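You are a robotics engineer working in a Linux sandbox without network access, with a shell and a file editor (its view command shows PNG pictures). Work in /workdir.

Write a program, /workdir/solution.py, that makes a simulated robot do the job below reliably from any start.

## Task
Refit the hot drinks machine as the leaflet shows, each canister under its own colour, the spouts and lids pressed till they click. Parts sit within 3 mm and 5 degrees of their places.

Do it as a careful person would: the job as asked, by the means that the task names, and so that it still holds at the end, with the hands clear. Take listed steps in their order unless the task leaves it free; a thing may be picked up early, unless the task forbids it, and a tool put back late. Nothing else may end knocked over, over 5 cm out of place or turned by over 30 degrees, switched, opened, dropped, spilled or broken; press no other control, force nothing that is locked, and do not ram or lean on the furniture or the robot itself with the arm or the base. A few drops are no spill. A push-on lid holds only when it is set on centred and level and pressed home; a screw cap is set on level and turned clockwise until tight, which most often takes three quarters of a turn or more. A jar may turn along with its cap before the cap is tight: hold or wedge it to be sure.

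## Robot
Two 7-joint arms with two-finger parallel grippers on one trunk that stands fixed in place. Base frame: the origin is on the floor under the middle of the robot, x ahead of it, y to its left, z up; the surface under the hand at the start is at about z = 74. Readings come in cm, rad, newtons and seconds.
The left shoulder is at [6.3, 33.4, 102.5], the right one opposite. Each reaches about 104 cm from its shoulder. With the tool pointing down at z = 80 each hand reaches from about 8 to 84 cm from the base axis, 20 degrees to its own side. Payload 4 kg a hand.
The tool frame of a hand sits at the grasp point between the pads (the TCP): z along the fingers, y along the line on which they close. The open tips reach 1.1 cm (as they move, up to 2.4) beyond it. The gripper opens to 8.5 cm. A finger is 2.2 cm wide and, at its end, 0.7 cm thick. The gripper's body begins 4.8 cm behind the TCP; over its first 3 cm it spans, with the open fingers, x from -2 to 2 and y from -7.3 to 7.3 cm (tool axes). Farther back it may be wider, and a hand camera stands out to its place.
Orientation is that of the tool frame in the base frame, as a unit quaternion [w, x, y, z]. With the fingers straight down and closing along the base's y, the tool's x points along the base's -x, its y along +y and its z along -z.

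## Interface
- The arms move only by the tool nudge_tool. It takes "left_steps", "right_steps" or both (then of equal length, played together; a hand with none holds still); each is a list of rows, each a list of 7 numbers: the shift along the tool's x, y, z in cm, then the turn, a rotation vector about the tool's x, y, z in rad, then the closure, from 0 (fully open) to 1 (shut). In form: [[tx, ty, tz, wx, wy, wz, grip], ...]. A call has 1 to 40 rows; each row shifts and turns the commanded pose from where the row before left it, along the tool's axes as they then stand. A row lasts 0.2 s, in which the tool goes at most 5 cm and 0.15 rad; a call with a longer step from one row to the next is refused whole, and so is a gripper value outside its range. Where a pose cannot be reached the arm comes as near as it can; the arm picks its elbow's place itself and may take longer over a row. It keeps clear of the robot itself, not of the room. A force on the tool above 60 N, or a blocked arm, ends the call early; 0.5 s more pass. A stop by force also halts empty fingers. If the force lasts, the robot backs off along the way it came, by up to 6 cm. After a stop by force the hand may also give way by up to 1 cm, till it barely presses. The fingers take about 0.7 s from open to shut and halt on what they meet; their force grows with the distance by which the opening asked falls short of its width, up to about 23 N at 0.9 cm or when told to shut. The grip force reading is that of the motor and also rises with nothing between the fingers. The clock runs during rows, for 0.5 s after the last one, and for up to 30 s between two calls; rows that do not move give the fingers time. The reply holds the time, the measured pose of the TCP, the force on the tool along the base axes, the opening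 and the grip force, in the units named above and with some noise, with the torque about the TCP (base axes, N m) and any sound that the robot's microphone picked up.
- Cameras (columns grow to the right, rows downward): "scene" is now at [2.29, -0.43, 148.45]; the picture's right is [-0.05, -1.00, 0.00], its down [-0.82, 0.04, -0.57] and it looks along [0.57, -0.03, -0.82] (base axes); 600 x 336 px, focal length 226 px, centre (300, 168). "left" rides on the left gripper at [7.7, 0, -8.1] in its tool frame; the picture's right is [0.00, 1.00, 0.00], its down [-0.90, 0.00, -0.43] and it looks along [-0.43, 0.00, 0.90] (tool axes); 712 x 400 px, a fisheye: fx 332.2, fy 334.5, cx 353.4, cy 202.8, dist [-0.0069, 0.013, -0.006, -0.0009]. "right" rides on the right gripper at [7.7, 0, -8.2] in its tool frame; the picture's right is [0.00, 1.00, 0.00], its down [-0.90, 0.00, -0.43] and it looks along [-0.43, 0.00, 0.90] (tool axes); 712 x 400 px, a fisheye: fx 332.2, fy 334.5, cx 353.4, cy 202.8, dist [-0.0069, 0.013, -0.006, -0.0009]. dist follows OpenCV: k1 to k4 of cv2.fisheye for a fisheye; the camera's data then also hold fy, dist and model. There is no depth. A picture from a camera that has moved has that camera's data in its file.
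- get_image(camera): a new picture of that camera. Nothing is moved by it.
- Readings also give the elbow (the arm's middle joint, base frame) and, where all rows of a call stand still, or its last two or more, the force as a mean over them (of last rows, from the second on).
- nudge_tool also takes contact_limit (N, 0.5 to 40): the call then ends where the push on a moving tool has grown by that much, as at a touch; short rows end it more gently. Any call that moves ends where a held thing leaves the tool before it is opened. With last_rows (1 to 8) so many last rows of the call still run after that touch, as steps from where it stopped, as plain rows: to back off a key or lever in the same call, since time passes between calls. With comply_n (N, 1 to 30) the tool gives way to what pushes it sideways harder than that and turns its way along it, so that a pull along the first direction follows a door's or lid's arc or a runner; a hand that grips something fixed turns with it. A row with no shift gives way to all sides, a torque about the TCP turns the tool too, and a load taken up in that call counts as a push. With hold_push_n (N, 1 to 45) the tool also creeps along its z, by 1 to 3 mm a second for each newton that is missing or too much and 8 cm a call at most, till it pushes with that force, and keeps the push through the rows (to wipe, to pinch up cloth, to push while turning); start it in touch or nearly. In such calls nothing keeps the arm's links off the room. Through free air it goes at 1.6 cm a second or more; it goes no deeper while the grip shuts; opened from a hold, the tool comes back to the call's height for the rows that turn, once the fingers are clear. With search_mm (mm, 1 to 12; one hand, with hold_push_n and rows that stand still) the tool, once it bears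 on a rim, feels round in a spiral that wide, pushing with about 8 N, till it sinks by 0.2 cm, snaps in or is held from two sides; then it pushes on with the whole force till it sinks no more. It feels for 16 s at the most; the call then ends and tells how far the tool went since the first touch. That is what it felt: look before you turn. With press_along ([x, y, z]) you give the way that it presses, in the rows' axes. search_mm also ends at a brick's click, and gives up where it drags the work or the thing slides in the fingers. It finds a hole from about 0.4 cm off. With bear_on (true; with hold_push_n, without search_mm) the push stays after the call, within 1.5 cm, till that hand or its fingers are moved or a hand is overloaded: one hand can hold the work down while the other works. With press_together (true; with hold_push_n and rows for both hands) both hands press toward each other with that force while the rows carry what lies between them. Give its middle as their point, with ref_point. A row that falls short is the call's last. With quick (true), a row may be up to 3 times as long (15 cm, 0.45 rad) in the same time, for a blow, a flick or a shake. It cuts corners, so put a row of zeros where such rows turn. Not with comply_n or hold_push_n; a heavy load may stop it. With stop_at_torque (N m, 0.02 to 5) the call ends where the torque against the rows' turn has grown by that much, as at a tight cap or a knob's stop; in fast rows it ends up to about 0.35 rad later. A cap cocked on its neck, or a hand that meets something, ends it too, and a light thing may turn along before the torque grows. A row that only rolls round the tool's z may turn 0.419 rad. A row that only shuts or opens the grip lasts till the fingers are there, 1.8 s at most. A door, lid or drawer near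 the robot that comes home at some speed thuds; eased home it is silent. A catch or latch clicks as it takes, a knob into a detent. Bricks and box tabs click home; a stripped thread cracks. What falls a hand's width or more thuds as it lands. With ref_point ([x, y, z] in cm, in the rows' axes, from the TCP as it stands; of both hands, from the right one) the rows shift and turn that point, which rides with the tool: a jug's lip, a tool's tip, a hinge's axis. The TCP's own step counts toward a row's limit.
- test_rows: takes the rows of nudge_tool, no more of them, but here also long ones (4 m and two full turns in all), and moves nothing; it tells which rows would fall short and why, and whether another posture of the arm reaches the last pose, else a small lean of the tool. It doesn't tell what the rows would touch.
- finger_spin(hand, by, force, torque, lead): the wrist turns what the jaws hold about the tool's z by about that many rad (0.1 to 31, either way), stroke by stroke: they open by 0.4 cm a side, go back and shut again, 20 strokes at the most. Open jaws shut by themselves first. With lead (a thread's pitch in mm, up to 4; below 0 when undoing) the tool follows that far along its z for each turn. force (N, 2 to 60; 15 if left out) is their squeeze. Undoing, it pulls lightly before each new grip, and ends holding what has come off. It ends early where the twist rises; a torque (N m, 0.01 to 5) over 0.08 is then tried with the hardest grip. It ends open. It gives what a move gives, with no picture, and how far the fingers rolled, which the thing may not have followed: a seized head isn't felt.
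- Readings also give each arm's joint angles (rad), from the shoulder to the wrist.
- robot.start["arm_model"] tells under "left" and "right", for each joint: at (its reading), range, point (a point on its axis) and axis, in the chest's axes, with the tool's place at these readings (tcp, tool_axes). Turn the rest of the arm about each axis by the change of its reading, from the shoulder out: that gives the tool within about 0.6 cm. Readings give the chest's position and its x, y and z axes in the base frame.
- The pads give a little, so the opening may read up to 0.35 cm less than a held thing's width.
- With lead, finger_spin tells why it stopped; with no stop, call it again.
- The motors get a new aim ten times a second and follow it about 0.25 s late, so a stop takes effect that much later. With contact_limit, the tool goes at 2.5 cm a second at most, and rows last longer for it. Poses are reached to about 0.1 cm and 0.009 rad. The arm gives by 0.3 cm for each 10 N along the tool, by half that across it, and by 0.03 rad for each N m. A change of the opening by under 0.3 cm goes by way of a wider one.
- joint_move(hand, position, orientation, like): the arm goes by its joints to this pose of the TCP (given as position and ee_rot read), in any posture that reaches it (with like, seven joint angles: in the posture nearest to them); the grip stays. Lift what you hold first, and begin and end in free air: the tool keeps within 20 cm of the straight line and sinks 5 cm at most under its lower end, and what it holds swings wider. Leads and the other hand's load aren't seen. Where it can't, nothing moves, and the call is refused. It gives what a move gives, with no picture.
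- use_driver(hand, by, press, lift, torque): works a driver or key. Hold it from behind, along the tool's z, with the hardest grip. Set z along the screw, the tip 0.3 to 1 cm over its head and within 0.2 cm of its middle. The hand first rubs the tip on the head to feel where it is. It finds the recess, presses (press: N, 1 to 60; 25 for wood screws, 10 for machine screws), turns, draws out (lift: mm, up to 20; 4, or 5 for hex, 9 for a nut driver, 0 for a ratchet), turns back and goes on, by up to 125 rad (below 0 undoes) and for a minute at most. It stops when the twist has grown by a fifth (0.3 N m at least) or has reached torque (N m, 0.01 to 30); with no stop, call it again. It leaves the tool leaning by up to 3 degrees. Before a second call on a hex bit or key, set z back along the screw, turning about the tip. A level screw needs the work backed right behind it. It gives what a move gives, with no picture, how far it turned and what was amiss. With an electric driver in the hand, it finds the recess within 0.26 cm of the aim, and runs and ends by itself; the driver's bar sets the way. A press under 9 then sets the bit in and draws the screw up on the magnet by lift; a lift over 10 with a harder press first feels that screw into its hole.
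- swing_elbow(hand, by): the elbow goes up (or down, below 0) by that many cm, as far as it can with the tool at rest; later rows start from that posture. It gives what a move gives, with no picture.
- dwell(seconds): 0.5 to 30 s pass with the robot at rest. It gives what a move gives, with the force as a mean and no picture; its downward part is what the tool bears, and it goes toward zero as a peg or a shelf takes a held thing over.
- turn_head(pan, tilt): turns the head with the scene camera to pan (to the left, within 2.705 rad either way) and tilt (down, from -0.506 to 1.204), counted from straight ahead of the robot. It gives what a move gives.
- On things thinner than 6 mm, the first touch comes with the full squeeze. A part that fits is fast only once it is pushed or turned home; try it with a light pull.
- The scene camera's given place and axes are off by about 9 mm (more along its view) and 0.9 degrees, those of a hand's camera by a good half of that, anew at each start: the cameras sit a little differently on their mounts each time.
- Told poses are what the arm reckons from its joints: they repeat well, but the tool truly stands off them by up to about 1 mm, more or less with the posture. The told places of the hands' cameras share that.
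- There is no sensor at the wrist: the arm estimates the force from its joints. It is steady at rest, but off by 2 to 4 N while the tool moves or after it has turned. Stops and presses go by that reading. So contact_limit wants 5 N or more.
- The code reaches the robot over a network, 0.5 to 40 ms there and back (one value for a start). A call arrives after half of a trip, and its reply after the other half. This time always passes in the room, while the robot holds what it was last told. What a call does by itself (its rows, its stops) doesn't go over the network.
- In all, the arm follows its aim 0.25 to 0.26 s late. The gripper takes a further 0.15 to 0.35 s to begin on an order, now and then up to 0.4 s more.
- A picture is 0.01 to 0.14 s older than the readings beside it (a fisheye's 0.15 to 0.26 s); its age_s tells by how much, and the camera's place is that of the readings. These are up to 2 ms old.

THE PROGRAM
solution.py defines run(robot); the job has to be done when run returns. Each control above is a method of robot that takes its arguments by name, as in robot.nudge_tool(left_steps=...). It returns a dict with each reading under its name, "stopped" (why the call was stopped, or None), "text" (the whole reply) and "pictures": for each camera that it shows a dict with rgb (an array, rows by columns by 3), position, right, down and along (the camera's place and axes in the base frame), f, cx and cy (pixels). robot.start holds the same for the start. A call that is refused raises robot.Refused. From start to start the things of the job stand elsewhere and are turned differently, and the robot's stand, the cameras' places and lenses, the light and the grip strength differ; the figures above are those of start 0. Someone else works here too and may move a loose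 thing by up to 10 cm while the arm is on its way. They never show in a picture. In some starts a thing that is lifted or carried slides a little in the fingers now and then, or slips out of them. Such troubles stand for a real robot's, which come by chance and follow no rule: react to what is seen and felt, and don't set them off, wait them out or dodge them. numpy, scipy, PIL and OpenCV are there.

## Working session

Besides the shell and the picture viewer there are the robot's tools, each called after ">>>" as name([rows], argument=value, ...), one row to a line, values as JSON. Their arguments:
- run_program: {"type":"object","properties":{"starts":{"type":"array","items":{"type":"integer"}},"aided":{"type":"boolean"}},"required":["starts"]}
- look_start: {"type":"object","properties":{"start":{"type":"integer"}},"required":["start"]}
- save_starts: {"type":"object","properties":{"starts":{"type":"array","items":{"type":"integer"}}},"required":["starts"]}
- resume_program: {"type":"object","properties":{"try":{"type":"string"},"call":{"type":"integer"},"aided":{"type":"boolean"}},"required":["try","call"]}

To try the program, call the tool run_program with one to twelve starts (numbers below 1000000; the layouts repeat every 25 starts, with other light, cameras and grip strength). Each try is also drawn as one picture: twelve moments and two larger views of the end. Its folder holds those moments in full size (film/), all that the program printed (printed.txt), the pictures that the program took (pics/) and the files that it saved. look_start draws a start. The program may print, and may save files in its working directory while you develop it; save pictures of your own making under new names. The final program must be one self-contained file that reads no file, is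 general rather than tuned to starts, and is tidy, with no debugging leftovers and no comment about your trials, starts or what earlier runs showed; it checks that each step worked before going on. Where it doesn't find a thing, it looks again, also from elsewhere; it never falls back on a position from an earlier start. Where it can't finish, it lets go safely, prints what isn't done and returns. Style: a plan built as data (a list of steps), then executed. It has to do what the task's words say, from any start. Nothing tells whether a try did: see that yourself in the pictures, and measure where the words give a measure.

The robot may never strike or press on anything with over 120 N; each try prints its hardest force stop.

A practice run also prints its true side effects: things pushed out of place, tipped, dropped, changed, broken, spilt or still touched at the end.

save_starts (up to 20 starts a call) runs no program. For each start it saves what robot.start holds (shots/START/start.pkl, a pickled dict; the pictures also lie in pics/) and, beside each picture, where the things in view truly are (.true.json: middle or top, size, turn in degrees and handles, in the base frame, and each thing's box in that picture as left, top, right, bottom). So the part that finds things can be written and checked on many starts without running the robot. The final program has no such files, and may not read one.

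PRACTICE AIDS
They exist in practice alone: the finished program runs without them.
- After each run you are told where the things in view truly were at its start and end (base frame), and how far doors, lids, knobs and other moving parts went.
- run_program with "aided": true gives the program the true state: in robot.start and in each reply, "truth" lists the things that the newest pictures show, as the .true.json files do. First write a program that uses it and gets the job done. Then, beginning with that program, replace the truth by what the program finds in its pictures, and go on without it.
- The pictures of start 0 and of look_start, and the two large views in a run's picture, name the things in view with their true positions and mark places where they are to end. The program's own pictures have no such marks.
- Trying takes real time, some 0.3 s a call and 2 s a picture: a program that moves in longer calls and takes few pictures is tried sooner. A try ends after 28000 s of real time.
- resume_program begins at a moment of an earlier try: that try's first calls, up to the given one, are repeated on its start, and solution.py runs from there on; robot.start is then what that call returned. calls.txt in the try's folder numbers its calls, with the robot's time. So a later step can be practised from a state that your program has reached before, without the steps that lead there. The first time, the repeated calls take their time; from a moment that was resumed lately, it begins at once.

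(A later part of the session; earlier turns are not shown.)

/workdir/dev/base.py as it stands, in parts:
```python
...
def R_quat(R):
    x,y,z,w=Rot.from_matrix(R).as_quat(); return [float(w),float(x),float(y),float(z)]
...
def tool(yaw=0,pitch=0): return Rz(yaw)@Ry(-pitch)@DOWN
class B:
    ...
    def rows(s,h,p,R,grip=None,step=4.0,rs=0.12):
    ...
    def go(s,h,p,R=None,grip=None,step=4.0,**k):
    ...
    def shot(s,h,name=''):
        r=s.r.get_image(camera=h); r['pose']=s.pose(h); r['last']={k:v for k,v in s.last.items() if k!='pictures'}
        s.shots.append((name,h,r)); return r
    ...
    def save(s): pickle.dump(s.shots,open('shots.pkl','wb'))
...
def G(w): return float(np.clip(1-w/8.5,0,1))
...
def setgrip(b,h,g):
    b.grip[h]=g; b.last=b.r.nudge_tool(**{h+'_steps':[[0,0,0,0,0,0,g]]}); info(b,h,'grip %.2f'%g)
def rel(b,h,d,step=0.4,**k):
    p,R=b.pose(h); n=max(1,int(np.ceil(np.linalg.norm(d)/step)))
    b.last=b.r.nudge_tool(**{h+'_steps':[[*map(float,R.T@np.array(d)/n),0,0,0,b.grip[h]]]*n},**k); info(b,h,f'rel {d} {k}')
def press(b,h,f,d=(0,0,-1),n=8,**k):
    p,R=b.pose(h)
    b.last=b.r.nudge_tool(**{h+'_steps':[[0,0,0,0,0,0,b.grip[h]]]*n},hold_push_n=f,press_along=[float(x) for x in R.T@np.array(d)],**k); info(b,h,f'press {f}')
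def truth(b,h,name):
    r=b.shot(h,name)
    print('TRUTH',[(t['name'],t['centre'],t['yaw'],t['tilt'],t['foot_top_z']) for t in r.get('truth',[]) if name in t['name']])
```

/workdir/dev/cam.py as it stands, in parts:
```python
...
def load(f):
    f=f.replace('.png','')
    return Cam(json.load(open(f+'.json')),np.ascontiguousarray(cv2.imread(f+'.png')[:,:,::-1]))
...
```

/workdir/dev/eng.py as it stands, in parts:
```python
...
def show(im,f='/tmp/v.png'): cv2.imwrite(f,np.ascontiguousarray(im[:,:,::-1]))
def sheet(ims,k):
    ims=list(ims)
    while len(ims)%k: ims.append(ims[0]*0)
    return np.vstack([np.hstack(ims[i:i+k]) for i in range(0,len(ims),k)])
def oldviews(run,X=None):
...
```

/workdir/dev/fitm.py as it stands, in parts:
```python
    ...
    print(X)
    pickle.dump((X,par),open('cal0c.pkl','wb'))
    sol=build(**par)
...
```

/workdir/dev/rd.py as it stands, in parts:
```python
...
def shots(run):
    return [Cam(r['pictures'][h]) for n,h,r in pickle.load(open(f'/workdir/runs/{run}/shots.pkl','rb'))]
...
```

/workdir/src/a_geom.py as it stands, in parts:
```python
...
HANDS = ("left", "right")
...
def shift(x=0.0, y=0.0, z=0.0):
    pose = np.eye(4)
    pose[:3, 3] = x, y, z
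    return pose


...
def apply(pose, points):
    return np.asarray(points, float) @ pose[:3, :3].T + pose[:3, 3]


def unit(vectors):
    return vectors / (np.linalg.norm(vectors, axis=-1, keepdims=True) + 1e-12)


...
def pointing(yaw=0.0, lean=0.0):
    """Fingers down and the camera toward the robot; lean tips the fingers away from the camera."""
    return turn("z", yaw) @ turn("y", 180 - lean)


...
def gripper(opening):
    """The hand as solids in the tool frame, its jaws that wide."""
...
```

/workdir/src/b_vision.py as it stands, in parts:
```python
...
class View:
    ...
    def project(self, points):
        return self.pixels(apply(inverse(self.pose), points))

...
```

View /tmp/v.png

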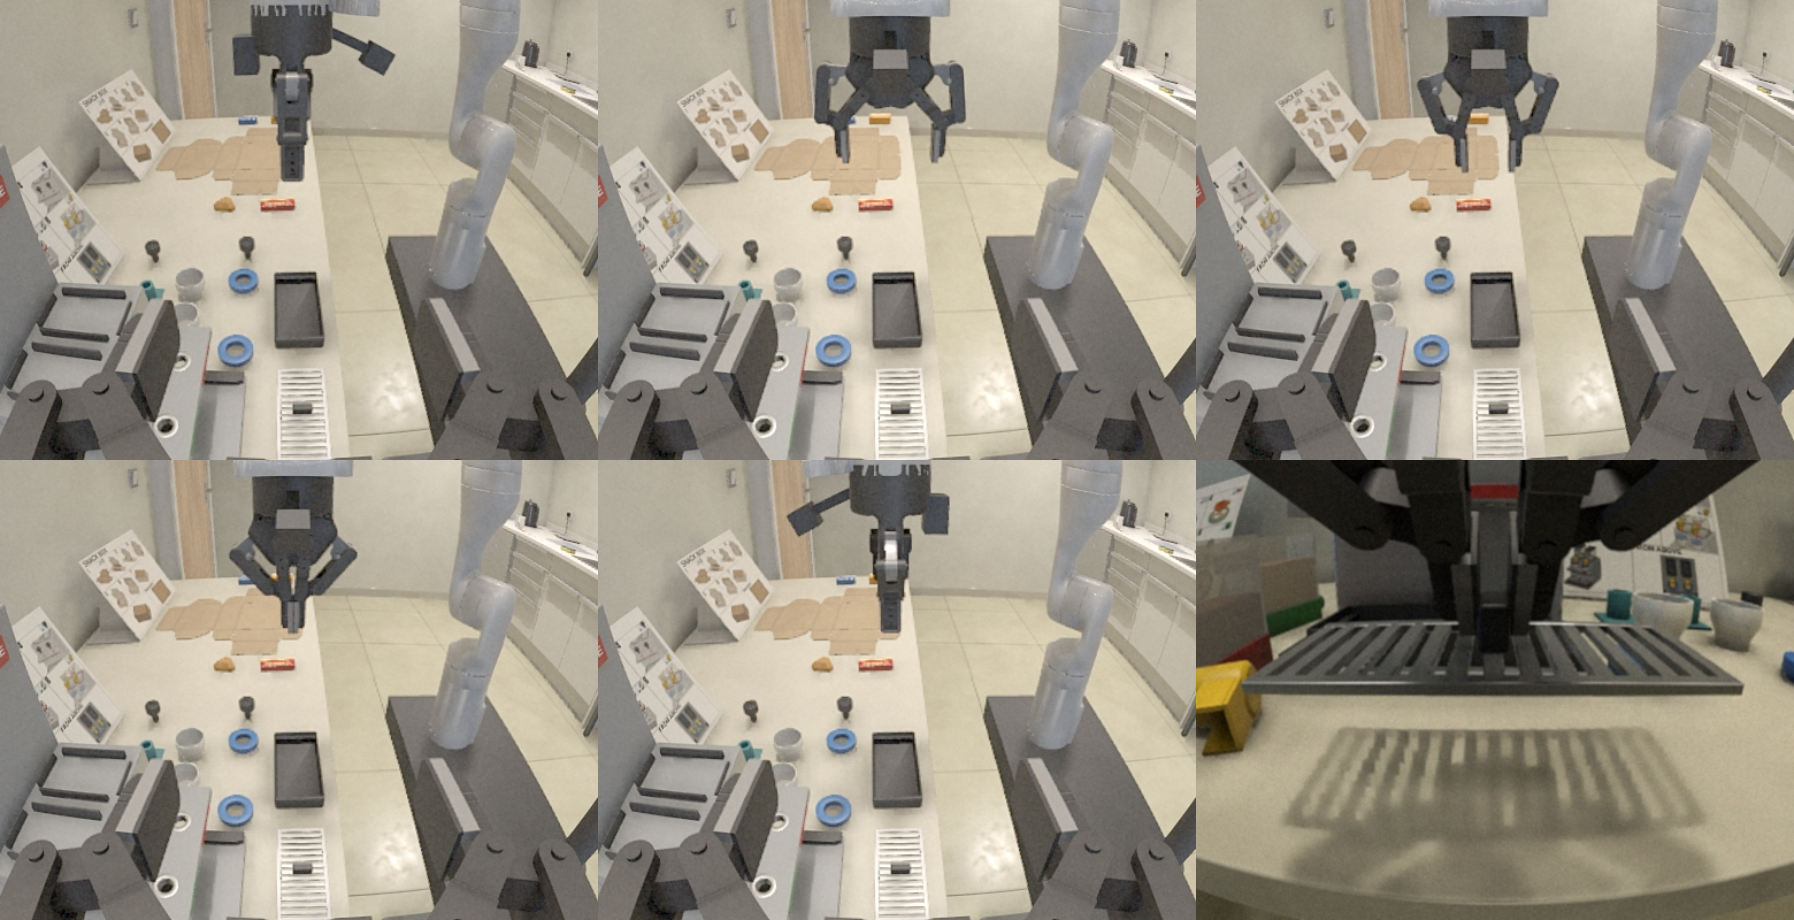

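```bash
cd /workdir/dev; python3 - <<'E'
from eng import *
X=pickle.load(open('cal0c.pkl','rb'))[0]
V=oldviews('007_start0',X); D=pickle.load(open('../runs/007_start0/shots.pkl','rb'))
ims=[]
for k,w,ax in ((0,8.53,0),(1,8.53,1),(2,4.2,1),(3,0,1)):
    v=V[k]; p,R=D[k][2]['other']; T=shift(*p); T[:3,:3]=R
    s=20; a,b=np.meshgrid(np.arange(-11,11,1/s),np.arange(-22,4,1/s)); P=np.zeros(a.shape+(3,)); P[...,ax]=a; P[...,2]=b
    uv=v.project(apply(T,P)).astype(np.float32); im=cv2.remap(v.rgb,uv[...,0],uv[...,1],cv2.INTER_CUBIC); im=(255*(im/255.)**.6).astype(np.uint8)
    for i in range(0,22,1):
        for j in range(26): cv2.circle(im,(i*s,j*s),1,(255,0,0),-1)
        if i%2: cv2.putText(im,str(i-11),(i*s-5,515),0,.35,(255,0,0))
    for j in range(0,26,2): cv2.putText(im,str(j-22),(0,j*s+4),0,.35,(255,0,0))
    for so in gripper(w):
        c=so.corners[:,[ax,2]]; c=c[ConvexHull(c).vertices]; cv2.polylines(im,[np.int32((c+[11,22])*s)],True,(0,255,0),1)
    ims.append(im)
show(sheet(ims,4))
E
cd ..; cat dev/base.py > solution.py; cat >> solution.py <<'E'
def run(robot):
    b=B(robot); h='right'; MX=51.72; b.grip[h]=G(5)
    for src,y in (([56.1,-19.3],4.4),([56.67,-28.18],-4.4)):
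        b.go(h,[44,-20,100],tool(),0); b.go(h,[*src,90]); b.go(h,[*src,78.8],step=2); setgrip(b,h,1); rel(b,h,[0,0,18],3); truth(b,h,'funnel')
        b.go(h,[MX,y,98]); b.go(h,[MX,y,94]); rel(b,h,[0,0,-3.5],0.2,contact_limit=6); truth(b,h,'funnel')
        rel(b,h,[0,0,-1.5],0.1,contact_limit=15)
        setgrip(b,h,G(7)); rel(b,h,[0,0,8],2); truth(b,h,'funnel')
    for src,y in (([47.04,-14.6],4.4),([47.2,-30.9],-4.4)):
        b.go(h,[44,-20,102],tool(-70),G(7.2)); b.go(h,[*src,90]); b.go(h,[*src,76.7],step=2); setgrip(b,h,1); rel(b,h,[0,0,22],3); truth(b,h,'trap')
        b.go(h,[MX,y,99],tool()); b.go(h,[MX,y,95.5]); rel(b,h,[0,0,-3.5],0.2,contact_limit=6); truth(b,h,'trap')
        if y>0: rel(b,h,[0,0,-1.5],0.1,contact_limit=15)
        else:
            press(b,h,15); rel(b,h,[0,0,0.01]); rel(b,h,[0,0,0.3]);  rel(b,h,[0,0,0.3])
        setgrip(b,h,G(7)); rel(b,h,[0,0,8],2); truth(b,h,'trap')
    b.go(h,[38,-30,110]); h='left'
    # tea canister: yaw 73 -> outlet toward +x; turn it round by the wrist, tool upright
    c=np.array([63.7,20.4])-1.35*np.array([np.cos(np.radians(-17)),np.sin(np.radians(-17))])
    b.go(h,[45,30,110],tool(80),0); b.go(h,[*c,100],tool(163)); b.go(h,[*c,84],step=2); setgrip(b,h,1); rel(b,h,[0,0,24],3); truth(b,h,'tea')
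    b.go(h,[52,20,108],tool(80)); b.go(h,[52,20,108],tool(0)); b.go(h,[MX+10.25,4.4,107]); b.go(h,[MX+10.25,4.4,105.5]); truth(b,h,'tea')
    rel(b,h,[0,0,-3],0.2,contact_limit=6); truth(b,h,'tea'); rel(b,h,[0,0,-1.5],0.1,contact_limit=15); setgrip(b,h,G(7)); rel(b,h,[0,0,4],2); rel(b,h,[-10,0,2],2); truth(b,h,'tea')
    # chute: arm along its frame's +y turned by yaw
    a=np.radians(-3+90); c=np.array([52.6,30.2])-1.2*np.array([np.cos(a),np.sin(a)])
    b.go(h,[45,30,105],tool(87),G(5.5)); b.go(h,[*c,90]); b.go(h,[*c,78.8],step=2); setgrip(b,h,1); rel(b,h,[0,0,22],3); truth(b,h,'chute')
    b.go(h,[48,20,102],tool(0)); b.go(h,[MX,4.4,102]); b.go(h,[MX,4.4,99.5]); truth(b,h,'chute'); rel(b,h,[0,0,-4],0.2,contact_limit=6); truth(b,h,'chute')
    rel(b,h,[0,0,-1.5],0.1,contact_limit=15); setgrip(b,h,G(5)); rel(b,h,[-1,0,6],2); truth(b,h,'chute')
    # lid
    c=[40.05,27.87]; b.go(h,[42,25,105],tool(74.2),G(3)); b.go(h,[*c,88]); b.go(h,[*c,77.75],step=2); setgrip(b,h,1); rel(b,h,[0,0,32],3); truth(b,h,'lid')
    b.go(h,[50,10,110],tool(0)); b.go(h,[MX+10.25,4.4,110]); b.go(h,[MX+10.25,4.4,108.6]); truth(b,h,'lid'); rel(b,h,[0,0,-2.5],0.2,contact_limit=6); truth(b,h,'lid')
    rel(b,h,[0,0,-1.5],0.1,contact_limit=15); rel(b,h,[0,0,-1.5],0.1,contact_limit=25); setgrip(b,h,G(3)); rel(b,h,[-2,0,3],2); rel(b,h,[-10,0,2],2); truth(b,h,'')
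    b.save()
E
```

```text
(no output)
```

View /tmp/v.png

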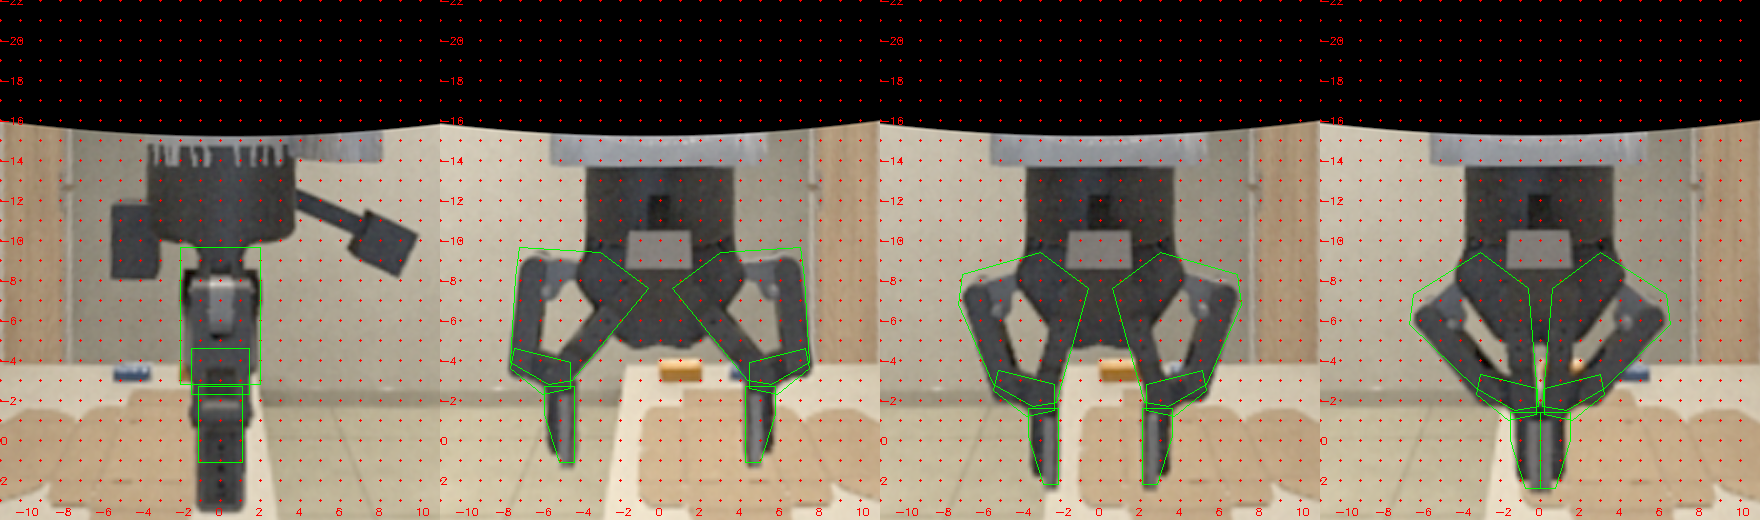

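>>> resume_program(try="007_start0", call=101, aided=true)

```text
start 0: the program ran to its end; ended at 317 s after 112 calls; force stops 0; side effects: none; picture: runs/008_start0/film.png
truly, at the start (base frame, cm): mixing funnel middle [56.1, -19.3, 76.2], turned -81.0 degrees; steam trap middle [47.0, -14.6, 74.9], turned -129.0 degrees; tea canister middle [63.7, 20.4, 79.2], turned 73.0 degrees; powder chute middle [39.2, 8.8, 76.2], turned 141.0 degrees; mixing funnel middle [56.7, -28.2, 76.2], turned -84.0 degrees; steam trap middle [47.2, -30.9, 74.9], turned -86.0 degrees; coffee canister middle [46.9, 16.7, 79.2], turned 92.0 degrees; powder chute middle [52.6, 30.2, 76.2], turned -3.0 degrees; drip tray middle [37.2, -23.9, 75.3], turned -88.0 degrees; drip grille middle [36.8, -4.3, 75.0], turned 91.0 degrees; whipper spout middle [66.8, -37.8, 76.3], turned 114.0 degrees; canister lid middle [40.1, 27.9, 75.2], turned -16.0 degrees; whipper spout middle [47.1, -38.9, 76.3], turned -94.0 degrees; canister lid middle [77.2, 34.3, 75.2], turned 82.0 degrees
truly, at the end (base frame, cm): mixing funnel middle [51.8, 4.4, 89.6], turned -80.0 degrees; steam trap middle [51.9, 4.3, 92.1], turned -59.0 degrees; tea canister middle [60.6, 4.4, 98.8], turned -90.0 degrees; powder chute middle [39.1, 10.8, 75.6], turned -159.0 degrees; mixing funnel middle [51.8, -4.4, 89.6], turned -84.0 degrees; steam trap middle [51.7, -4.3, 92.1], turned -16.0 degrees; coffee canister middle [46.9, 16.7, 79.2], turned 91.0 degrees; powder chute middle [53.0, 4.3, 94.5], turned -91.0 degrees; drip tray middle [49.7, -0.1, 76.5], turned -90.0 degrees; drip grille middle [49.8, 0.1, 78.4], turned 90.0 degrees; whipper spout middle [51.8, -4.4, 85.9], turned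 94.0 degrees; canister lid middle [62.0, 4.4, 104.8], turned -90.0 degrees; whipper spout middle [51.8, 4.4, 85.9], turned -113.0 degrees; canister lid middle [77.2, 34.3, 75.2], turned 82.0 degrees; spout holder middle [65.0, -22.5, 75.7], turned -90.0 degrees
-1.6] T [0.45, -0.25, -0.37] w 1.4 22.7 [] []
TRUTH [('canister lid', [40.1, 27.9, 107.2], -16.0, 0, [106.0, 108.5]), ('canister lid', [77.2, 34.3, 75.2], 82.0, 0, [74.0, 76.5])]
go left [ 61.97   4.4  110.  ] err [-0.44  0.2   0.06] [-0.11 -0.11  0.  ] None [0.3, -0.6, -0.1]
TRUTH [('canister lid', [61.9, 4.4, 106.1], -90.0, 0, [104.8, 107.4]), ('canister lid', [77.2, 34.3, 75.2], 82.0, 0, [74.0, 76.5])]
rel [0, 0, -2.5] {'contact_limit': 6} 306.1 [61.93, 4.4, 107.22] F [-1.5, 0.1, 1.2] T [0.17, -0.28, 0.06] w 1.4 22.6 ['heard: snap', "stopped in row 10 (left hand): the force on the tool changed by as much as was asked; the commanded pose now lies on the row's line, as far along as the tool got"] ['heard']
TRUTH [('canister lid', [61.9, 4.4, 104.8], -90.0, 0, [103.5, 106.0]), ('canister lid', [77.2, 34.3, 75.2], 82.0, 0, [74.0, 76.5])]
rel [0, 0, -1.5] {'contact_limit': 15} 309.2 [62.0, 4.4, 107.26] F [-0.5, 0.3, -0.3] T [-0.05, -0.13, -0.06] w 1.4 22.7 ["stopped in row 13 (left hand): the force on the tool changed by as much as was asked; the commanded pose now lies on the row's line, as far along as the tool got"] []
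rel [0, 0, -1.5] {'contact_limit': 25} 312.7 [61.91, 4.41, 107.24] F [1.8, -1.0, 19.9] T [0.14, 0.16, 0.03] w 1.4 22.7 [] []
grip 0.65 314.3 [61.91, 4.41, 107.24] F [-0.3, -0.3, -0.1] T [-0.04, 0.04, -0.09] w 3.0 0.1 [] []
rel [-2, 0, 3] {} 315.2 [59.99, 4.32, 108.75] F [-0.1, 0.4, 0.0] T [-0.22, 0.04, 0.06] w 3.0 0.1 [] []
rel [-10, 0, 2] {} 316.9 [49.97, 4.38, 110.66] F [1.4, 0.3, 1.4] T [-0.07, 0.23, 0.03] w 3.0 0.0 [] []
TRUTH [('mixing funnel', [51.8, 4.4, 89.6], -80.0, 0, [87.4, 91.8]), ('steam trap', [51.9, 4.3, 92.1], -59.0, 0, [91.2, 93.0]), ('tea canister', [60.6, 4.4, 98.8], -90.0, 0, [93.6, 104.1]), ('powder chute', [39.1, 10.8, 75.6], -159.0, 90, [73.7, 77.5]), ('mixing funnel', [51.8, -4.4, 89.6], -84.0, 0, [87.4, 91.8]), ('steam trap', [51.7, -4.3, 92.1], -16.0, 0, [91.2, 93.0]), ('coffee canister', [46.9, 16.7, 79.2], 91.0, 0, [74.0, 84.5]), ('powder chute', [53.0, 4.3, 94.5], -91.0, 0, [92.3, 96.7]), ('drip tray', [49.7, -0.1, 76.5], -90.0, 0, [75.2, 77.8]), ('drip grille', [49.8, 0.1, 78.4], 90.0, 3, [77.1, 79.8]), ('whipper spout', [51.8, -4.4, 85.9], 94.0, 0, [83.6, 88.2]), ('canister lid', [62.0, 4.4, 104.8], -90.0, 0, [103.5, 106.0]), ('whipper spout', [51.8, 4.4, 85.9], -113.0, 0, [83.6, 88.2]), ('canister lid', [77.2, 34.3, 75.2], 82.0, 0, [74.0, 76.5]), ('spout holder', [65.0, -22.5, 75.7], -90.0, 0, [74.0, 77.4])]
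```

```bash
cd /workdir; sed -e "s/stopped in row \([0-9]*\) (\w* hand): the force on the tool changed by as much as was asked; the commanded pose now lies on the row's line, as far along as the tool got/TOUCH\1/; s/ T \[[^]]*\]//; s/mixing //g; s/steam //g; s/'contact_limit': //" runs/008_start0/printed.txt | head -60 | cut -c1-160
```

```text
grip 1.00 150.9 [56.13, -19.23, 78.85] F [-3.5, 0.2, 0.9] w 5.6 22.5 [] []
rel [0, 0, 18] {} 152.6 [56.17, -19.25, 96.82] F [-1.6, -1.8, -1.5] w 5.6 22.6 [] []
TRUTH [('funnel', [56.1, -19.2, 94.2], -81.0, 0, [92.0, 96.4]), ('funnel', [56.7, -28.2, 76.2], -84.0, 0, [74.0, 78.4])]
rel [0, 0, -3.5] {6} 157.6 [51.67, 4.45, 93.21] F [-0.2, -1.0, 1.0] w 5.65 23.3 ["TOUCH7"] []
TRUTH [('funnel', [51.5, 4.4, 90.6], -81.0, 5, [88.1, 93.1]), ('funnel', [56.7, -28.2, 76.2], -84.0, 0, [74.0, 78.4])]
rel [0, 0, -1.5] {15} 161.2 [51.73, 4.44, 92.31] F [3.7, -1.3, 8.9] w 5.6 22.9 [] []
grip 0.18 162.9 [51.72, 4.44, 92.32] F [1.5, -0.1, -0.5] w 7.0 0.1 [] []
rel [0, 0, 8] {} 164.2 [51.67, 4.4, 99.72] F [4.1, 0.4, -2.3] w 7.0 0.0 [] []
TRUTH [('funnel', [51.8, 4.4, 89.6], -80.0, 0, [87.4, 91.8]), ('funnel', [56.7, -28.2, 76.2], -84.0, 0, [74.0, 78.4])]
grip 1.00 171.5 [56.69, -28.18, 78.75] F [4.3, -2.0, -2.5] w 5.65 23.0 [] []
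rel [0, 0, 18] {} 173.2 [56.67, -28.19, 96.77] F [-0.3, 1.4, -4.0] w 5.65 22.7 [] []
TRUTH [('funnel', [51.8, 4.4, 89.6], -80.0, 0, [87.4, 91.8]), ('funnel', [56.7, -28.2, 94.2], -84.0, 0, [92.0, 96.4])]
rel [0, 0, -3.5] {6} 178.9 [51.73, -4.38, 92.18] F [-0.3, 1.1, 3.6] w 5.65 23.0 ["TOUCH12"] []
TRUTH [('funnel', [51.8, 4.4, 89.6], -80.0, 0, [87.4, 91.8]), ('funnel', [51.7, -4.4, 89.6], -84.0, 0, [87.4, 91.8])]
rel [0, 0, -1.5] {15} 181.6 [51.74, -4.38, 92.18] F [0.5, -0.7, 0.1] w 5.65 23.1 ["TOUCH11"] []
grip 0.18 182.7 [51.65, -4.37, 92.17] F [-0.5, -0.3, 0.0] w 7.05 0.0 [] []
rel [0, 0, 8] {} 184.1 [51.66, -4.5, 100.22] F [-0.3, 0.7, -1.4] w 7.05 0.0 [] []
TRUTH [('funnel', [51.8, 4.4, 89.6], -80.0, 0, [87.4, 91.8]), ('funnel', [51.8, -4.4, 89.6], -84.0, 0, [87.4, 91.8])]
grip 1.00 192.0 [47.03, -14.59, 76.73] F [-0.9, -2.2, -1.5] w 5.75 22.7 [] []
rel [0, 0, 22] {} 194.2 [47.06, -14.72, 98.71] F [-0.3, -1.9, -0.8] w 5.75 22.5 [] []
TRUTH [('trap', [47.1, -14.7, 96.9], -129.0, 0, [96.0, 97.8]), ('trap', [47.2, -30.9, 74.9], -86.0, 0, [74.0, 75.8])]
rel [0, 0, -3.5] {6} 200.6 [51.69, 4.36, 93.95] F [1.0, 0.4, 1.3] w 5.75 22.0 ["TOUCH11"] []
TRUTH [('trap', [51.7, 4.4, 92.1], -59.0, 0, [91.2, 93.0]), ('trap', [47.2, -30.9, 74.9], -86.0, 0, [74.0, 75.8])]
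rel [0, 0, -1.5] {15} 203.4 [51.68, 4.39, 93.94] F [0.7, 0.1, 1.5] w 5.75 22.8 ["TOUCH11"] []
grip 0.18 204.6 [51.68, 4.39, 93.94] F [0.7, 0.3, 0.8] w 7.05 0.1 [] []
rel [0, 0, 8] {} 205.9 [51.72, 4.39, 101.97] F [-0.3, -0.7, -1.7] w 7.05 0.0 [] []
TRUTH [('trap', [51.7, 4.4, 92.1], -59.0, 0, [91.2, 93.0]), ('trap', [47.2, -30.9, 74.9], -86.0, 0, [74.0, 75.8])]
grip 1.00 214.0 [47.2, -30.88, 76.77] F [1.4, -1.2, 0.8] w 5.75 22.8 [] []
rel [0, 0, 22] {} 216.3 [47.12, -30.87, 98.85] F [1.1, -1.5, -1.5] w 5.75 23.1 [] []
TRUTH [('trap', [51.7, 4.4, 92.1], -59.0, 0, [91.2, 93.0]), ('trap', [47.1, -30.9, 97.0], -86.0, 0, [96.1, 97.9])]
rel [0, 0, -3.5] {6} 222.7 [51.75, -4.35, 93.97] F [1.0, 1.4, 0.1] w 5.75 23.0 ["TOUCH12"] []
TRUTH [('trap', [51.7, 4.4, 92.1], -59.0, 0, [91.2, 93.0]), ('trap', [51.8, -4.3, 92.1], -16.0, 0, [91.2, 93.0])]
press 15 224.9 [51.75, -4.33, 93.96] F [-0.5, -0.9, 13.8] w 5.75 22.8 [] []
rel [0, 0, 0.01] {} 225.6 [51.75, -4.33, 93.95] F [-1.0, -1.5, 13.0] w 5.75 22.4 [] []
rel [0, 0, 0.3] {} 226.4 [51.75, -4.33, 93.96] F [-0.1, -0.3, 8.1] w 5.75 23.7 [] []
rel [0, 0, 0.3] {} 227.1 [51.76, -4.33, 93.96] F [0.6, 0.1, 3.1] w 5.75 22.5 [] []
grip 0.18 228.2 [51.72, -4.32, 93.74] F [-1.0, 1.3, -0.6] w 7.08 0.1 [] []
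rel [0, 0, 8] {} 229.7 [51.67, -4.34, 101.8] F [0.2, 0.6, 0.6] w 7.08 0.0 [] []
TRUTH [('trap', [51.7, 4.4, 92.1], -59.0, 0, [91.2, 93.0]), ('trap', [51.7, -4.3, 92.1], -16.0, 0, [91.2, 93.0])]
grip 1.00 242.2 [62.43, 20.65, 84.02] F [-1.4, -2.2, 1.2] w 5.6 23.0 [] []
rel [0, 0, 24] {} 244.4 [62.41, 20.74, 108.01] F [-1.5, -3.1, -2.5] w 5.6 23.4 [] []
TRUTH [('trap', [51.7, 4.4, 92.1], -59.0, 0, [91.2, 93.0]), ('tea canister', [63.7, 20.3, 103.2], 73.0, 0, [98.0, 108.5]), ('trap', [51.7, -4.3, 92.1], -16.0, 0
TRUTH [('trap', [51.7, 4.4, 92.1], -59.0, 0, [91.2, 93.0]), ('tea canister', [60.6, 4.4, 100.8], -90.0, 1, [95.5, 106.1]), ('trap', [51.7, -4.3, 92.1], -16.0, 0
rel [0, 0, -3] {6} 256.1 [61.94, 4.38, 103.66] F [-0.2, 0.7, -0.7] w 5.6 22.9 ["TOUCH13"] []
TRUTH [('trap', [51.7, 4.4, 92.1], -59.0, 0, [91.2, 93.0]), ('tea canister', [60.6, 4.4, 98.9], -90.0, 0, [93.6, 104.1]), ('trap', [51.7, -4.3, 92.1], -16.0, 0,
rel [0, 0, -1.5] {15} 259.4 [61.93, 4.35, 103.63] F [0.0, -0.1, -2.3] w 5.6 23.0 ["TOUCH13"] []
grip 0.18 260.5 [61.94, 4.36, 103.65] F [-0.8, -0.9, -0.4] w 7.05 0.0 [] []
rel [0, 0, 4] {} 261.4 [61.98, 4.36, 107.62] F [0.2, 0.4, -1.5] w 7.05 0.2 [] []
rel [-10, 0, 2] {} 263.2 [51.9, 4.35, 109.6] F [1.4, -1.0, -0.2] w 7.05 0.0 [] []
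TRUTH [('trap', [51.7, 4.4, 92.1], -59.0, 0, [91.2, 93.0]), ('tea canister', [60.6, 4.4, 98.8], -90.0, 0, [93.6, 104.1]), ('trap', [51.7, -4.3, 92.1], -16.0, 0,
grip 1.00 271.6 [52.55, 28.89, 78.83] F [-1.5, -1.7, 0.2] w 3.4 23.1 [] []
rel [0, 0, 22] {} 273.7 [52.43, 28.94, 100.87] F [-1.2, -1.7, -1.7] w 3.4 22.2 [] []
TRUTH [('powder chute', [39.1, 10.8, 75.6], -159.0, 90, [73.7, 77.5]), ('powder chute', [52.5, 30.2, 98.2], -4.0, 0, [96.0, 100.4])]
TRUTH [('powder chute', [39.1, 10.8, 75.6], -159.0, 90, [73.7, 77.5]), ('powder chute', [52.9, 4.3, 96.8], -91.0, 0, [94.6, 99.0])]
rel [0, 0, -4] {6} 282.6 [51.73, 4.39, 97.14] F [0.0, -0.3, 0.8] w 3.4 22.8 ["TOUCH15"] []
TRUTH [('powder chute', [39.1, 10.8, 75.6], -159.0, 90, [73.7, 77.5]), ('powder chute', [53.0, 4.4, 94.5], -91.0, 0, [92.3, 96.7])]
rel [0, 0, -1.5] {15} 285.6 [51.81, 4.33, 97.13] F [-0.2, 0.1, 0.8] w 3.4 22.6 ["TOUCH12"] []
grip 0.41 286.7 [51.72, 4.34, 97.03] F [0.4, -0.8, -0.1] w 4.95 0.1 [] []
rel [-1, 0, 6] {} 288.1 [50.71, 4.37, 103.05] F [1.3, -0.5, -0.4] w 4.95 0.0 [] []
TRUTH [('powder chute', [39.1, 10.8, 75.6], -159.0, 90, [73.7, 77.5]), ('powder chute', [53.0, 4.3, 94.5], -91.0, 0, [92.3, 96.7])]
```

View /workdir/runs/008_start0/film.png

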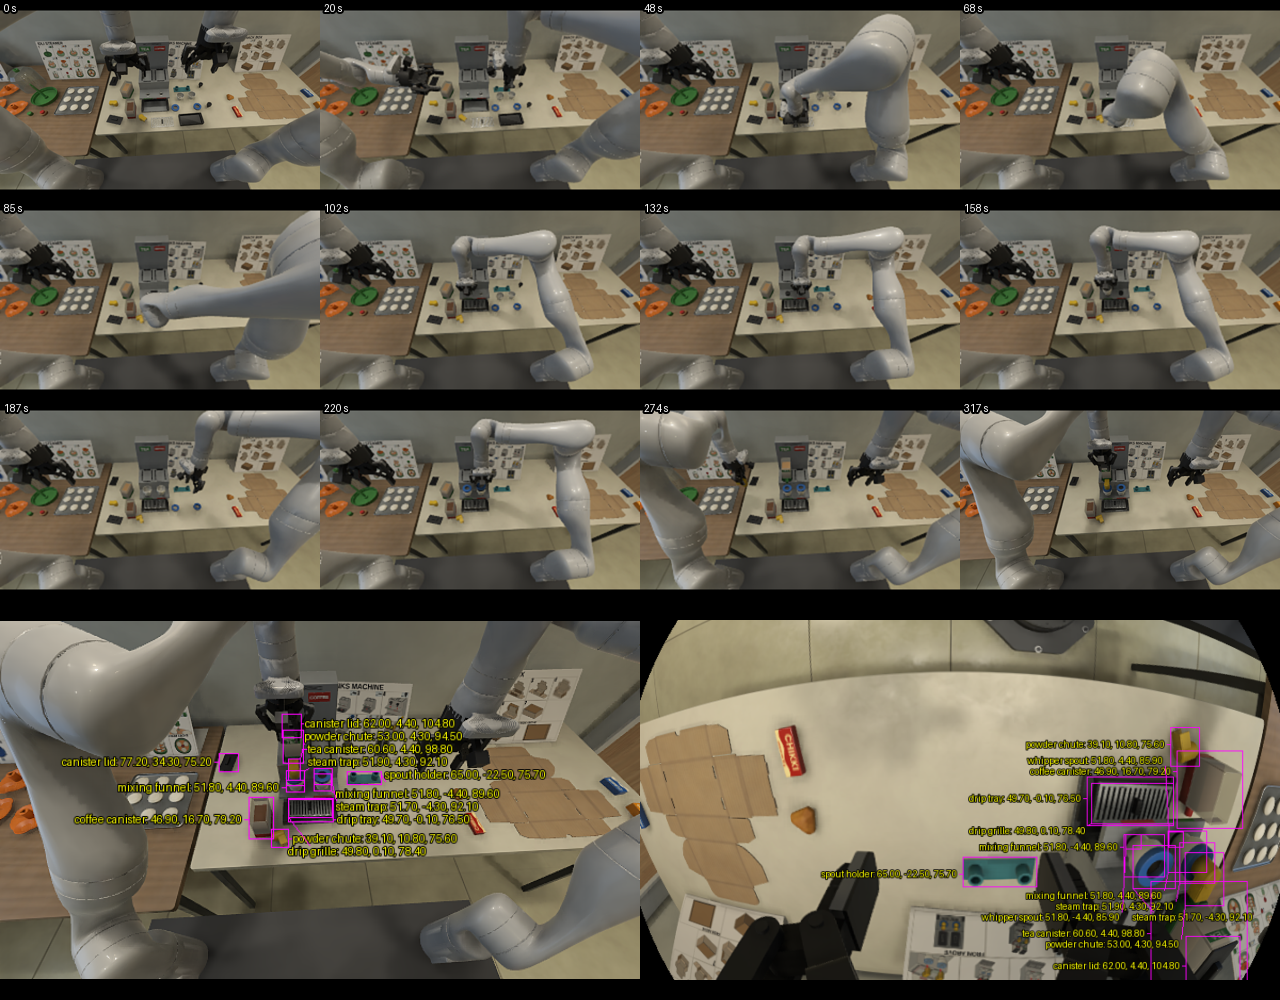

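```bash
cd /workdir; cat > src/d_arm.py <<'E'
# ---------------------------------------------------------------- the arms' joints

class Arm:
    """Kinematics of one arm, for many postures at once."""

    def __init__(self, start, hand):
        model = start["arm_model"][hand]
        chest = shift(*start["chest position"])
        chest[:3, :3] = np.array(start["chest axes"]).T
        self.zero = np.array(model["at"])
        self.low, self.high = np.array(model["range"]).T
        self.points = apply(chest, model["point"])
        self.axes = unit(np.array(model["axis"])) @ chest[:3, :3].T
        self.tool = shift(*model["tcp"])
        self.tool[:3, :3] = Rotation.from_matrix(np.array(model["tool_axes"]).T).as_matrix()
        self.tool = chest @ self.tool
        self.side = 1 if hand == "left" else -1

    def forward(self, joints):
        """Tool poses, and a point on each joint's axis with that axis."""
        joints = np.atleast_2d(joints)
        pose = np.tile(np.eye(4), (len(joints), 1, 1))
        points, axes = [], []
        for point, axis, angle in zip(self.points, self.axes, (joints - self.zero).T):
            points.append(pose[:, :3, :3] @ point + pose[:, :3, 3])
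            axes.append(pose[:, :3, :3] @ axis)
            cross = np.cross(np.eye(3), axis)
            step = np.tile(np.eye(4), (len(joints), 1, 1))
            step[:, :3, :3] += np.sin(angle)[:, None, None] * cross + (1 - np.cos(angle))[:, None, None] * (cross @ cross)
            step[:, :3, 3] = point - step[:, :3, :3] @ point
            pose = pose @ step
        return pose @ self.tool, np.stack(points, 1), np.stack(axes, 1)

    def solve(self, poses, seeds, rounds=25, margin=0.08):
        """The postures next to the seeds that give the poses, and which of them do."""
        poses = np.reshape(poses, (-1, 4, 4))
        low, high = self.low + margin, self.high - margin
        joints = np.clip(np.broadcast_to(seeds, (len(poses), 7)), low, high)
        for _ in range(rounds):
            tools, points, axes = self.forward(joints)
            error = np.c_[(poses[:, :3, 3] - tools[:, :3, 3]) / 30,
                          Rotation.from_matrix(poses[:, :3, :3] @ tools[:, :3, :3].transpose(0, 2, 1)).as_rotvec()]
            size = np.linalg.norm(error, axis=1)
            if size.max() < 1e-3:
                break
            slopes = np.concatenate([np.cross(axes, tools[:, None, :3, 3] - points) / 30, axes], 2)
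            for _ in range(2):
                step = (slopes @ np.linalg.solve(slopes.transpose(0, 2, 1) @ slopes + 2e-3 * np.eye(6),
                                                 error[..., None]))[..., 0]
                slopes = slopes * ~(((joints >= high) & (step > 0)) | ((joints <= low) & (step < 0)))[..., None]
            joints = np.clip(joints + step / np.maximum(1, abs(step).max(1, keepdims=True) / 0.4), low, high)
        return joints, size < 3e-3
E
cat src/a_geom.py src/d_arm.py dev/base.py > solution.py; cat >> solution.py <<'E'
def run(robot):
    b=B(robot); A={h:Arm(robot.start,h) for h in HANDS}
    def T(p,yaw,lean): return shift(*p)@pointing(yaw,lean)
    def Q(h): return np.array(b.last[h+'_joint angles'])
    def jm(h,pose,like):
        t=b.last['time_s']; q0=Q(h); w=time.time()
        try: b.last=robot.joint_move(hand=h,position=pose[:3,3].tolist(),orientation=R_quat(pose[:3,:3]),like=[float(x) for x in like])
        except robot.Refused as e: print('REFUSED',e); return
        fk=A[h].forward(Q(h))[0][0]; p,R=b.pose(h)
        path=A[h].forward(np.linspace(q0,like,20))[0]
        print('jm dt %.1f real %.1f'%(b.last['time_s']-t,time.time()-w),'dq %.2f'%abs(like-q0).max(),'qerr',np.round(Q(h)-like,2),'perr',np.round(p-pose[:3,3],2),'fk',np.round(fk[:3,3]-p,2),'minz %.0f'%path[:,2,3].min(),b.last['stopped'])
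    for h in HANDS:
        q=np.array([-1.0,0.0,0,1.6,0,1.5,1.5]); P=A[h].forward(q)[0][0]; print(h,np.round(P,2)); jm(h,P,q)
    print(b.last['text'])
    h='right'
    for p,yaw,lean,seed in [([40,-20,100],0,0,[.5,.5,0,1.2,0,1.5,2.6]),([42,-20,100],0,0,[.5,.5,0,1.2,0,1.5,2.6]),([42,-20,100],0,0,[0,.8,-.8,1.2,0.5,1.5,2.6]),([60,-30,100],180,-25,[0,.5,0,1.2,0,1.5,0]),([40,0,100],90,0,[0,.5,0,1.2,0,1.5,-1.5]),([40,0,100],0,30,[.5,.5,0,1.2,0,1.5,2.6]),([30,0,120],180,-60,[.5,.5,0,1.2,0,1.5,0])]:
        P=T(p,yaw,lean); q,ok=A[h].solve(P,np.array(seed),60); print(p,yaw,lean,ok,np.round(q,2))
        if ok[0]: jm(h,P,q[0])
    # their tracking against mine
    jm(h,T([40,-20,100],0,0),A[h].solve(T([40,-20,100],0,0),np.array([.5,.5,0,1.2,0,1.5,2.6]))[0][0])
    for p,yaw,lean in [([40,-20,88],0,0),([60,-30,95],-60,0),([40,0,100],-150,-20),([40,-20,100],0,0)]:
        p0,R0=b.pose(h); P0=shift(*p0); P0[:3,:3]=R0; P=T(p,yaw,lean); q=Q(h); rv=Rotation.from_matrix(R0.T@P[:3,:3]).as_rotvec()
        for s in np.linspace(0,1,15):
            M=shift(*(p0+s*(P[:3,3]-p0))); M[:3,:3]=R0@Rotation.from_rotvec(rv*s).as_matrix(); q=A[h].solve(M,q,margin=0.0)[0][0]
        w=time.time(); t=b.last['time_s']; b.go(h,p,P[:3,:3]); print('rows',Q(h),np.round(Q(h)-q,2),b.last['time_s']-t,time.time()-w)
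    w=time.time(); r=robot.test_rows(right_steps=b.rows(h,[95,-20,100],tool(),step=40)); print(r,time.time()-w)
    r=robot.test_rows(right_steps=b.rows(h,[45,-20,100],tool(),step=40)); print(r)
    r=robot.test_rows(right_steps=b.rows(h,[10,-10,90],tool(),step=10)); print(r)
    b.go(h,[28,-10,115],tool(-180,0)); w=time.time(); b.shot(h); print(time.time()-w); b.go(h,[28,-10,115],tool(-180,40)); b.shot(h);  b.go(h,[38,-10,100],tool(-180,30)); b.shot(h); b.save()
E
```

```text
(no output)
```

>>> run_program(starts=[0])

```text
start 0: the program ran to its end; ended at 89 s after 23 calls; force stops 0; side effects: none; picture: runs/009_start0/film.png
truly, at the start (base frame, cm): mixing funnel middle [56.1, -19.3, 76.2], turned -81.0 degrees; steam trap middle [47.0, -14.6, 74.9], turned -129.0 degrees; tea canister middle [63.7, 20.4, 79.2], turned 73.0 degrees; powder chute middle [39.2, 8.8, 76.2], turned 141.0 degrees; mixing funnel middle [56.7, -28.2, 76.2], turned -84.0 degrees; steam trap middle [47.2, -30.9, 74.9], turned -86.0 degrees; coffee canister middle [46.9, 16.7, 79.2], turned 92.0 degrees; powder chute middle [52.6, 30.2, 76.2], turned -3.0 degrees; drip tray middle [37.2, -23.9, 75.3], turned -88.0 degrees; drip grille middle [36.8, -4.3, 75.0], turned 91.0 degrees; whipper spout middle [66.8, -37.8, 76.3], turned 114.0 degrees; canister lid middle [40.1, 27.9, 75.2], turned -16.0 degrees; whipper spout middle [47.1, -38.9, 76.3], turned -94.0 degrees; canister lid middle [77.2, 34.3, 75.2], turned 82.0 degrees
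truly, at the end (base frame, cm): mixing funnel middle [56.1, -19.3, 76.2], turned -81.0 degrees; steam trap middle [47.0, -14.6, 74.9], turned -129.0 degrees; tea canister middle [63.7, 20.4, 79.2], turned 73.0 degrees; powder chute middle [39.2, 8.8, 76.2], turned 141.0 degrees; mixing funnel middle [56.7, -28.2, 76.2], turned -84.0 degrees; steam trap middle [47.2, -30.9, 74.9], turned -86.0 degrees; coffee canister middle [46.9, 16.7, 79.2], turned 92.0 degrees; powder chute middle [52.6, 30.2, 76.2], turned -3.0 degrees; drip tray middle [37.2, -23.9, 75.3], turned -88.0 degrees; drip grille middle [36.8, -4.3, 75.0], turned 91.0 degrees; whipper spout middle [66.8, -37.8, 76.3], turned 114.0 degrees; canister lid middle [40.1, 27.9, 75.2], turned -16.0 degrees; whipper spout middle [47.1, -38.9, 76.3], turned -94.0 degrees; canister lid middle [77.2, 34.3, 75.2], turned 82.0 degrees
truly, parts that move: snack box left front ear turns from 90 (shut) to 0 (open) degrees: -0 at the start, -0 to -0 on the way, -0 at the end
.92 qerr [ 0.01  0.    0.   -0.01  0.    0.01  0.  ] perr [-0.04  0.03  0.01] fk [0.03 0.07 0.02] minz 99 None
[60, -30, 100] 180 -25 [ True] [[ 0.07  0.32 -0.    1.73  0.05  0.66 -0.1 ]]
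jm dt 8.1 real 3.4 dq 2.58 qerr [-0.03  0.   -0.04 -0.    0.02  0.   -0.01] perr [ 0.   -0.03 -0.02] fk [0.07 0.03 0.02] minz 98 None
[40, 0, 100] 90 0 [ True] [[ 0.68  0.44 -0.14  1.46  0.06  1.26 -2.39]]
jm dt 7.3 real 3.5 dq 2.28 qerr [ 0.02 -0.    0.03  0.01 -0.02 -0.01  0.02] perr [-0.01 -0.01 -0.05] fk [0.   0.04 0.01] minz 99 None
[40, 0, 100] 0 30 [ True] [[1.09 0.26 0.04 1.85 0.6  0.84 1.72]]
jm dt 12.5 real 5.4 dq 4.10 qerr [-0.01 -0.   -0.01  0.    0.   -0.   -0.  ] perr [-0.02  0.01 -0.02] fk [0.09 0.02 0.02] minz 99 None
[30, 0, 120] 180 -60 [ True] [[ 1.09  0.1  -0.62  1.77  1.09  1.56 -1.89]]
jm dt 11.2 real 5.3 dq 3.61 qerr [ 0.03 -0.    0.04  0.   -0.   -0.    0.01] perr [-0.02 -0.04 -0.03] fk [ 0.04 -0.01  0.05] minz 100 None
jm dt 14.1 real 7.4 dq 4.67 qerr [-0.05  0.   -0.06 -0.    0.02  0.   -0.03] perr [-0.04  0.01  0.06] fk [ 0.01  0.06 -0.03] minz 100 None
rows [ 0.346  0.363 -0.021  2.025  0.007  0.756  2.777] [ 0.03  0.    0.03 -0.   -0.02  0.    0.03] 1.4000000000000057 0.8153924942016602
rows [ 0.194  0.63   0.264  1.299 -0.171  1.237  2.175] [-0.02  0.   -0.02 -0.01  0.    0.    0.  ] 2.299999999999997 1.3726274967193604
rows [ 1.632  0.319  1.028  1.852 -0.307  0.785  0.023] [ 0.35  0.08  0.48  0.01 -0.25  0.03  0.23] 3.4000000000000057 2.16352915763855
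rows [ 0.827  0.197  0.564  1.819 -0.115  1.157  2.923] [-0.02  0.   -0.02 -0.01  0.    0.    0.01] 5.0 2.7745397090911865
{'stopped': None, 'text': 'right hand would fall short: row 2 (row 2: joint 4 at its end (1 is at the shoulder); short by 22.4 cm and 0.0 rad; no clear posture reaches the last pose from here)', 'right hand would fall short': 'row 2 (row 2: joint 4 at its end (1 is at the shoulder); short by 22.4 cm and 0.0 rad; no clear posture reaches the last pose from here)', 'pictures': {}} 0.2911264896392822
{'stopped': None, 'text': 'every row is in reach', 'every row is in reach': '', 'pictures': {}}
{'stopped': None, 'text': 'every row is in reach', 'every row is in reach': '', 'pictures': {}}
go right [ 28 -10 115] err [ 5.22 -4.29 -6.75] [  0.12  -0.12 -78.8 ] None [0.3, 2.6, 0.9]
2.8117589950561523
go right [ 28 -10 115] err [ 5.04 -4.25 -6.72] [-26.88 -32.74 -74.96] None [0.6, 1.9, 0.9]
go right [ 38 -10 100] err [-4.95 -4.23  8.16] [-20.22 -24.52 -76.42] None [0.1, 2.6, 0.5]
```

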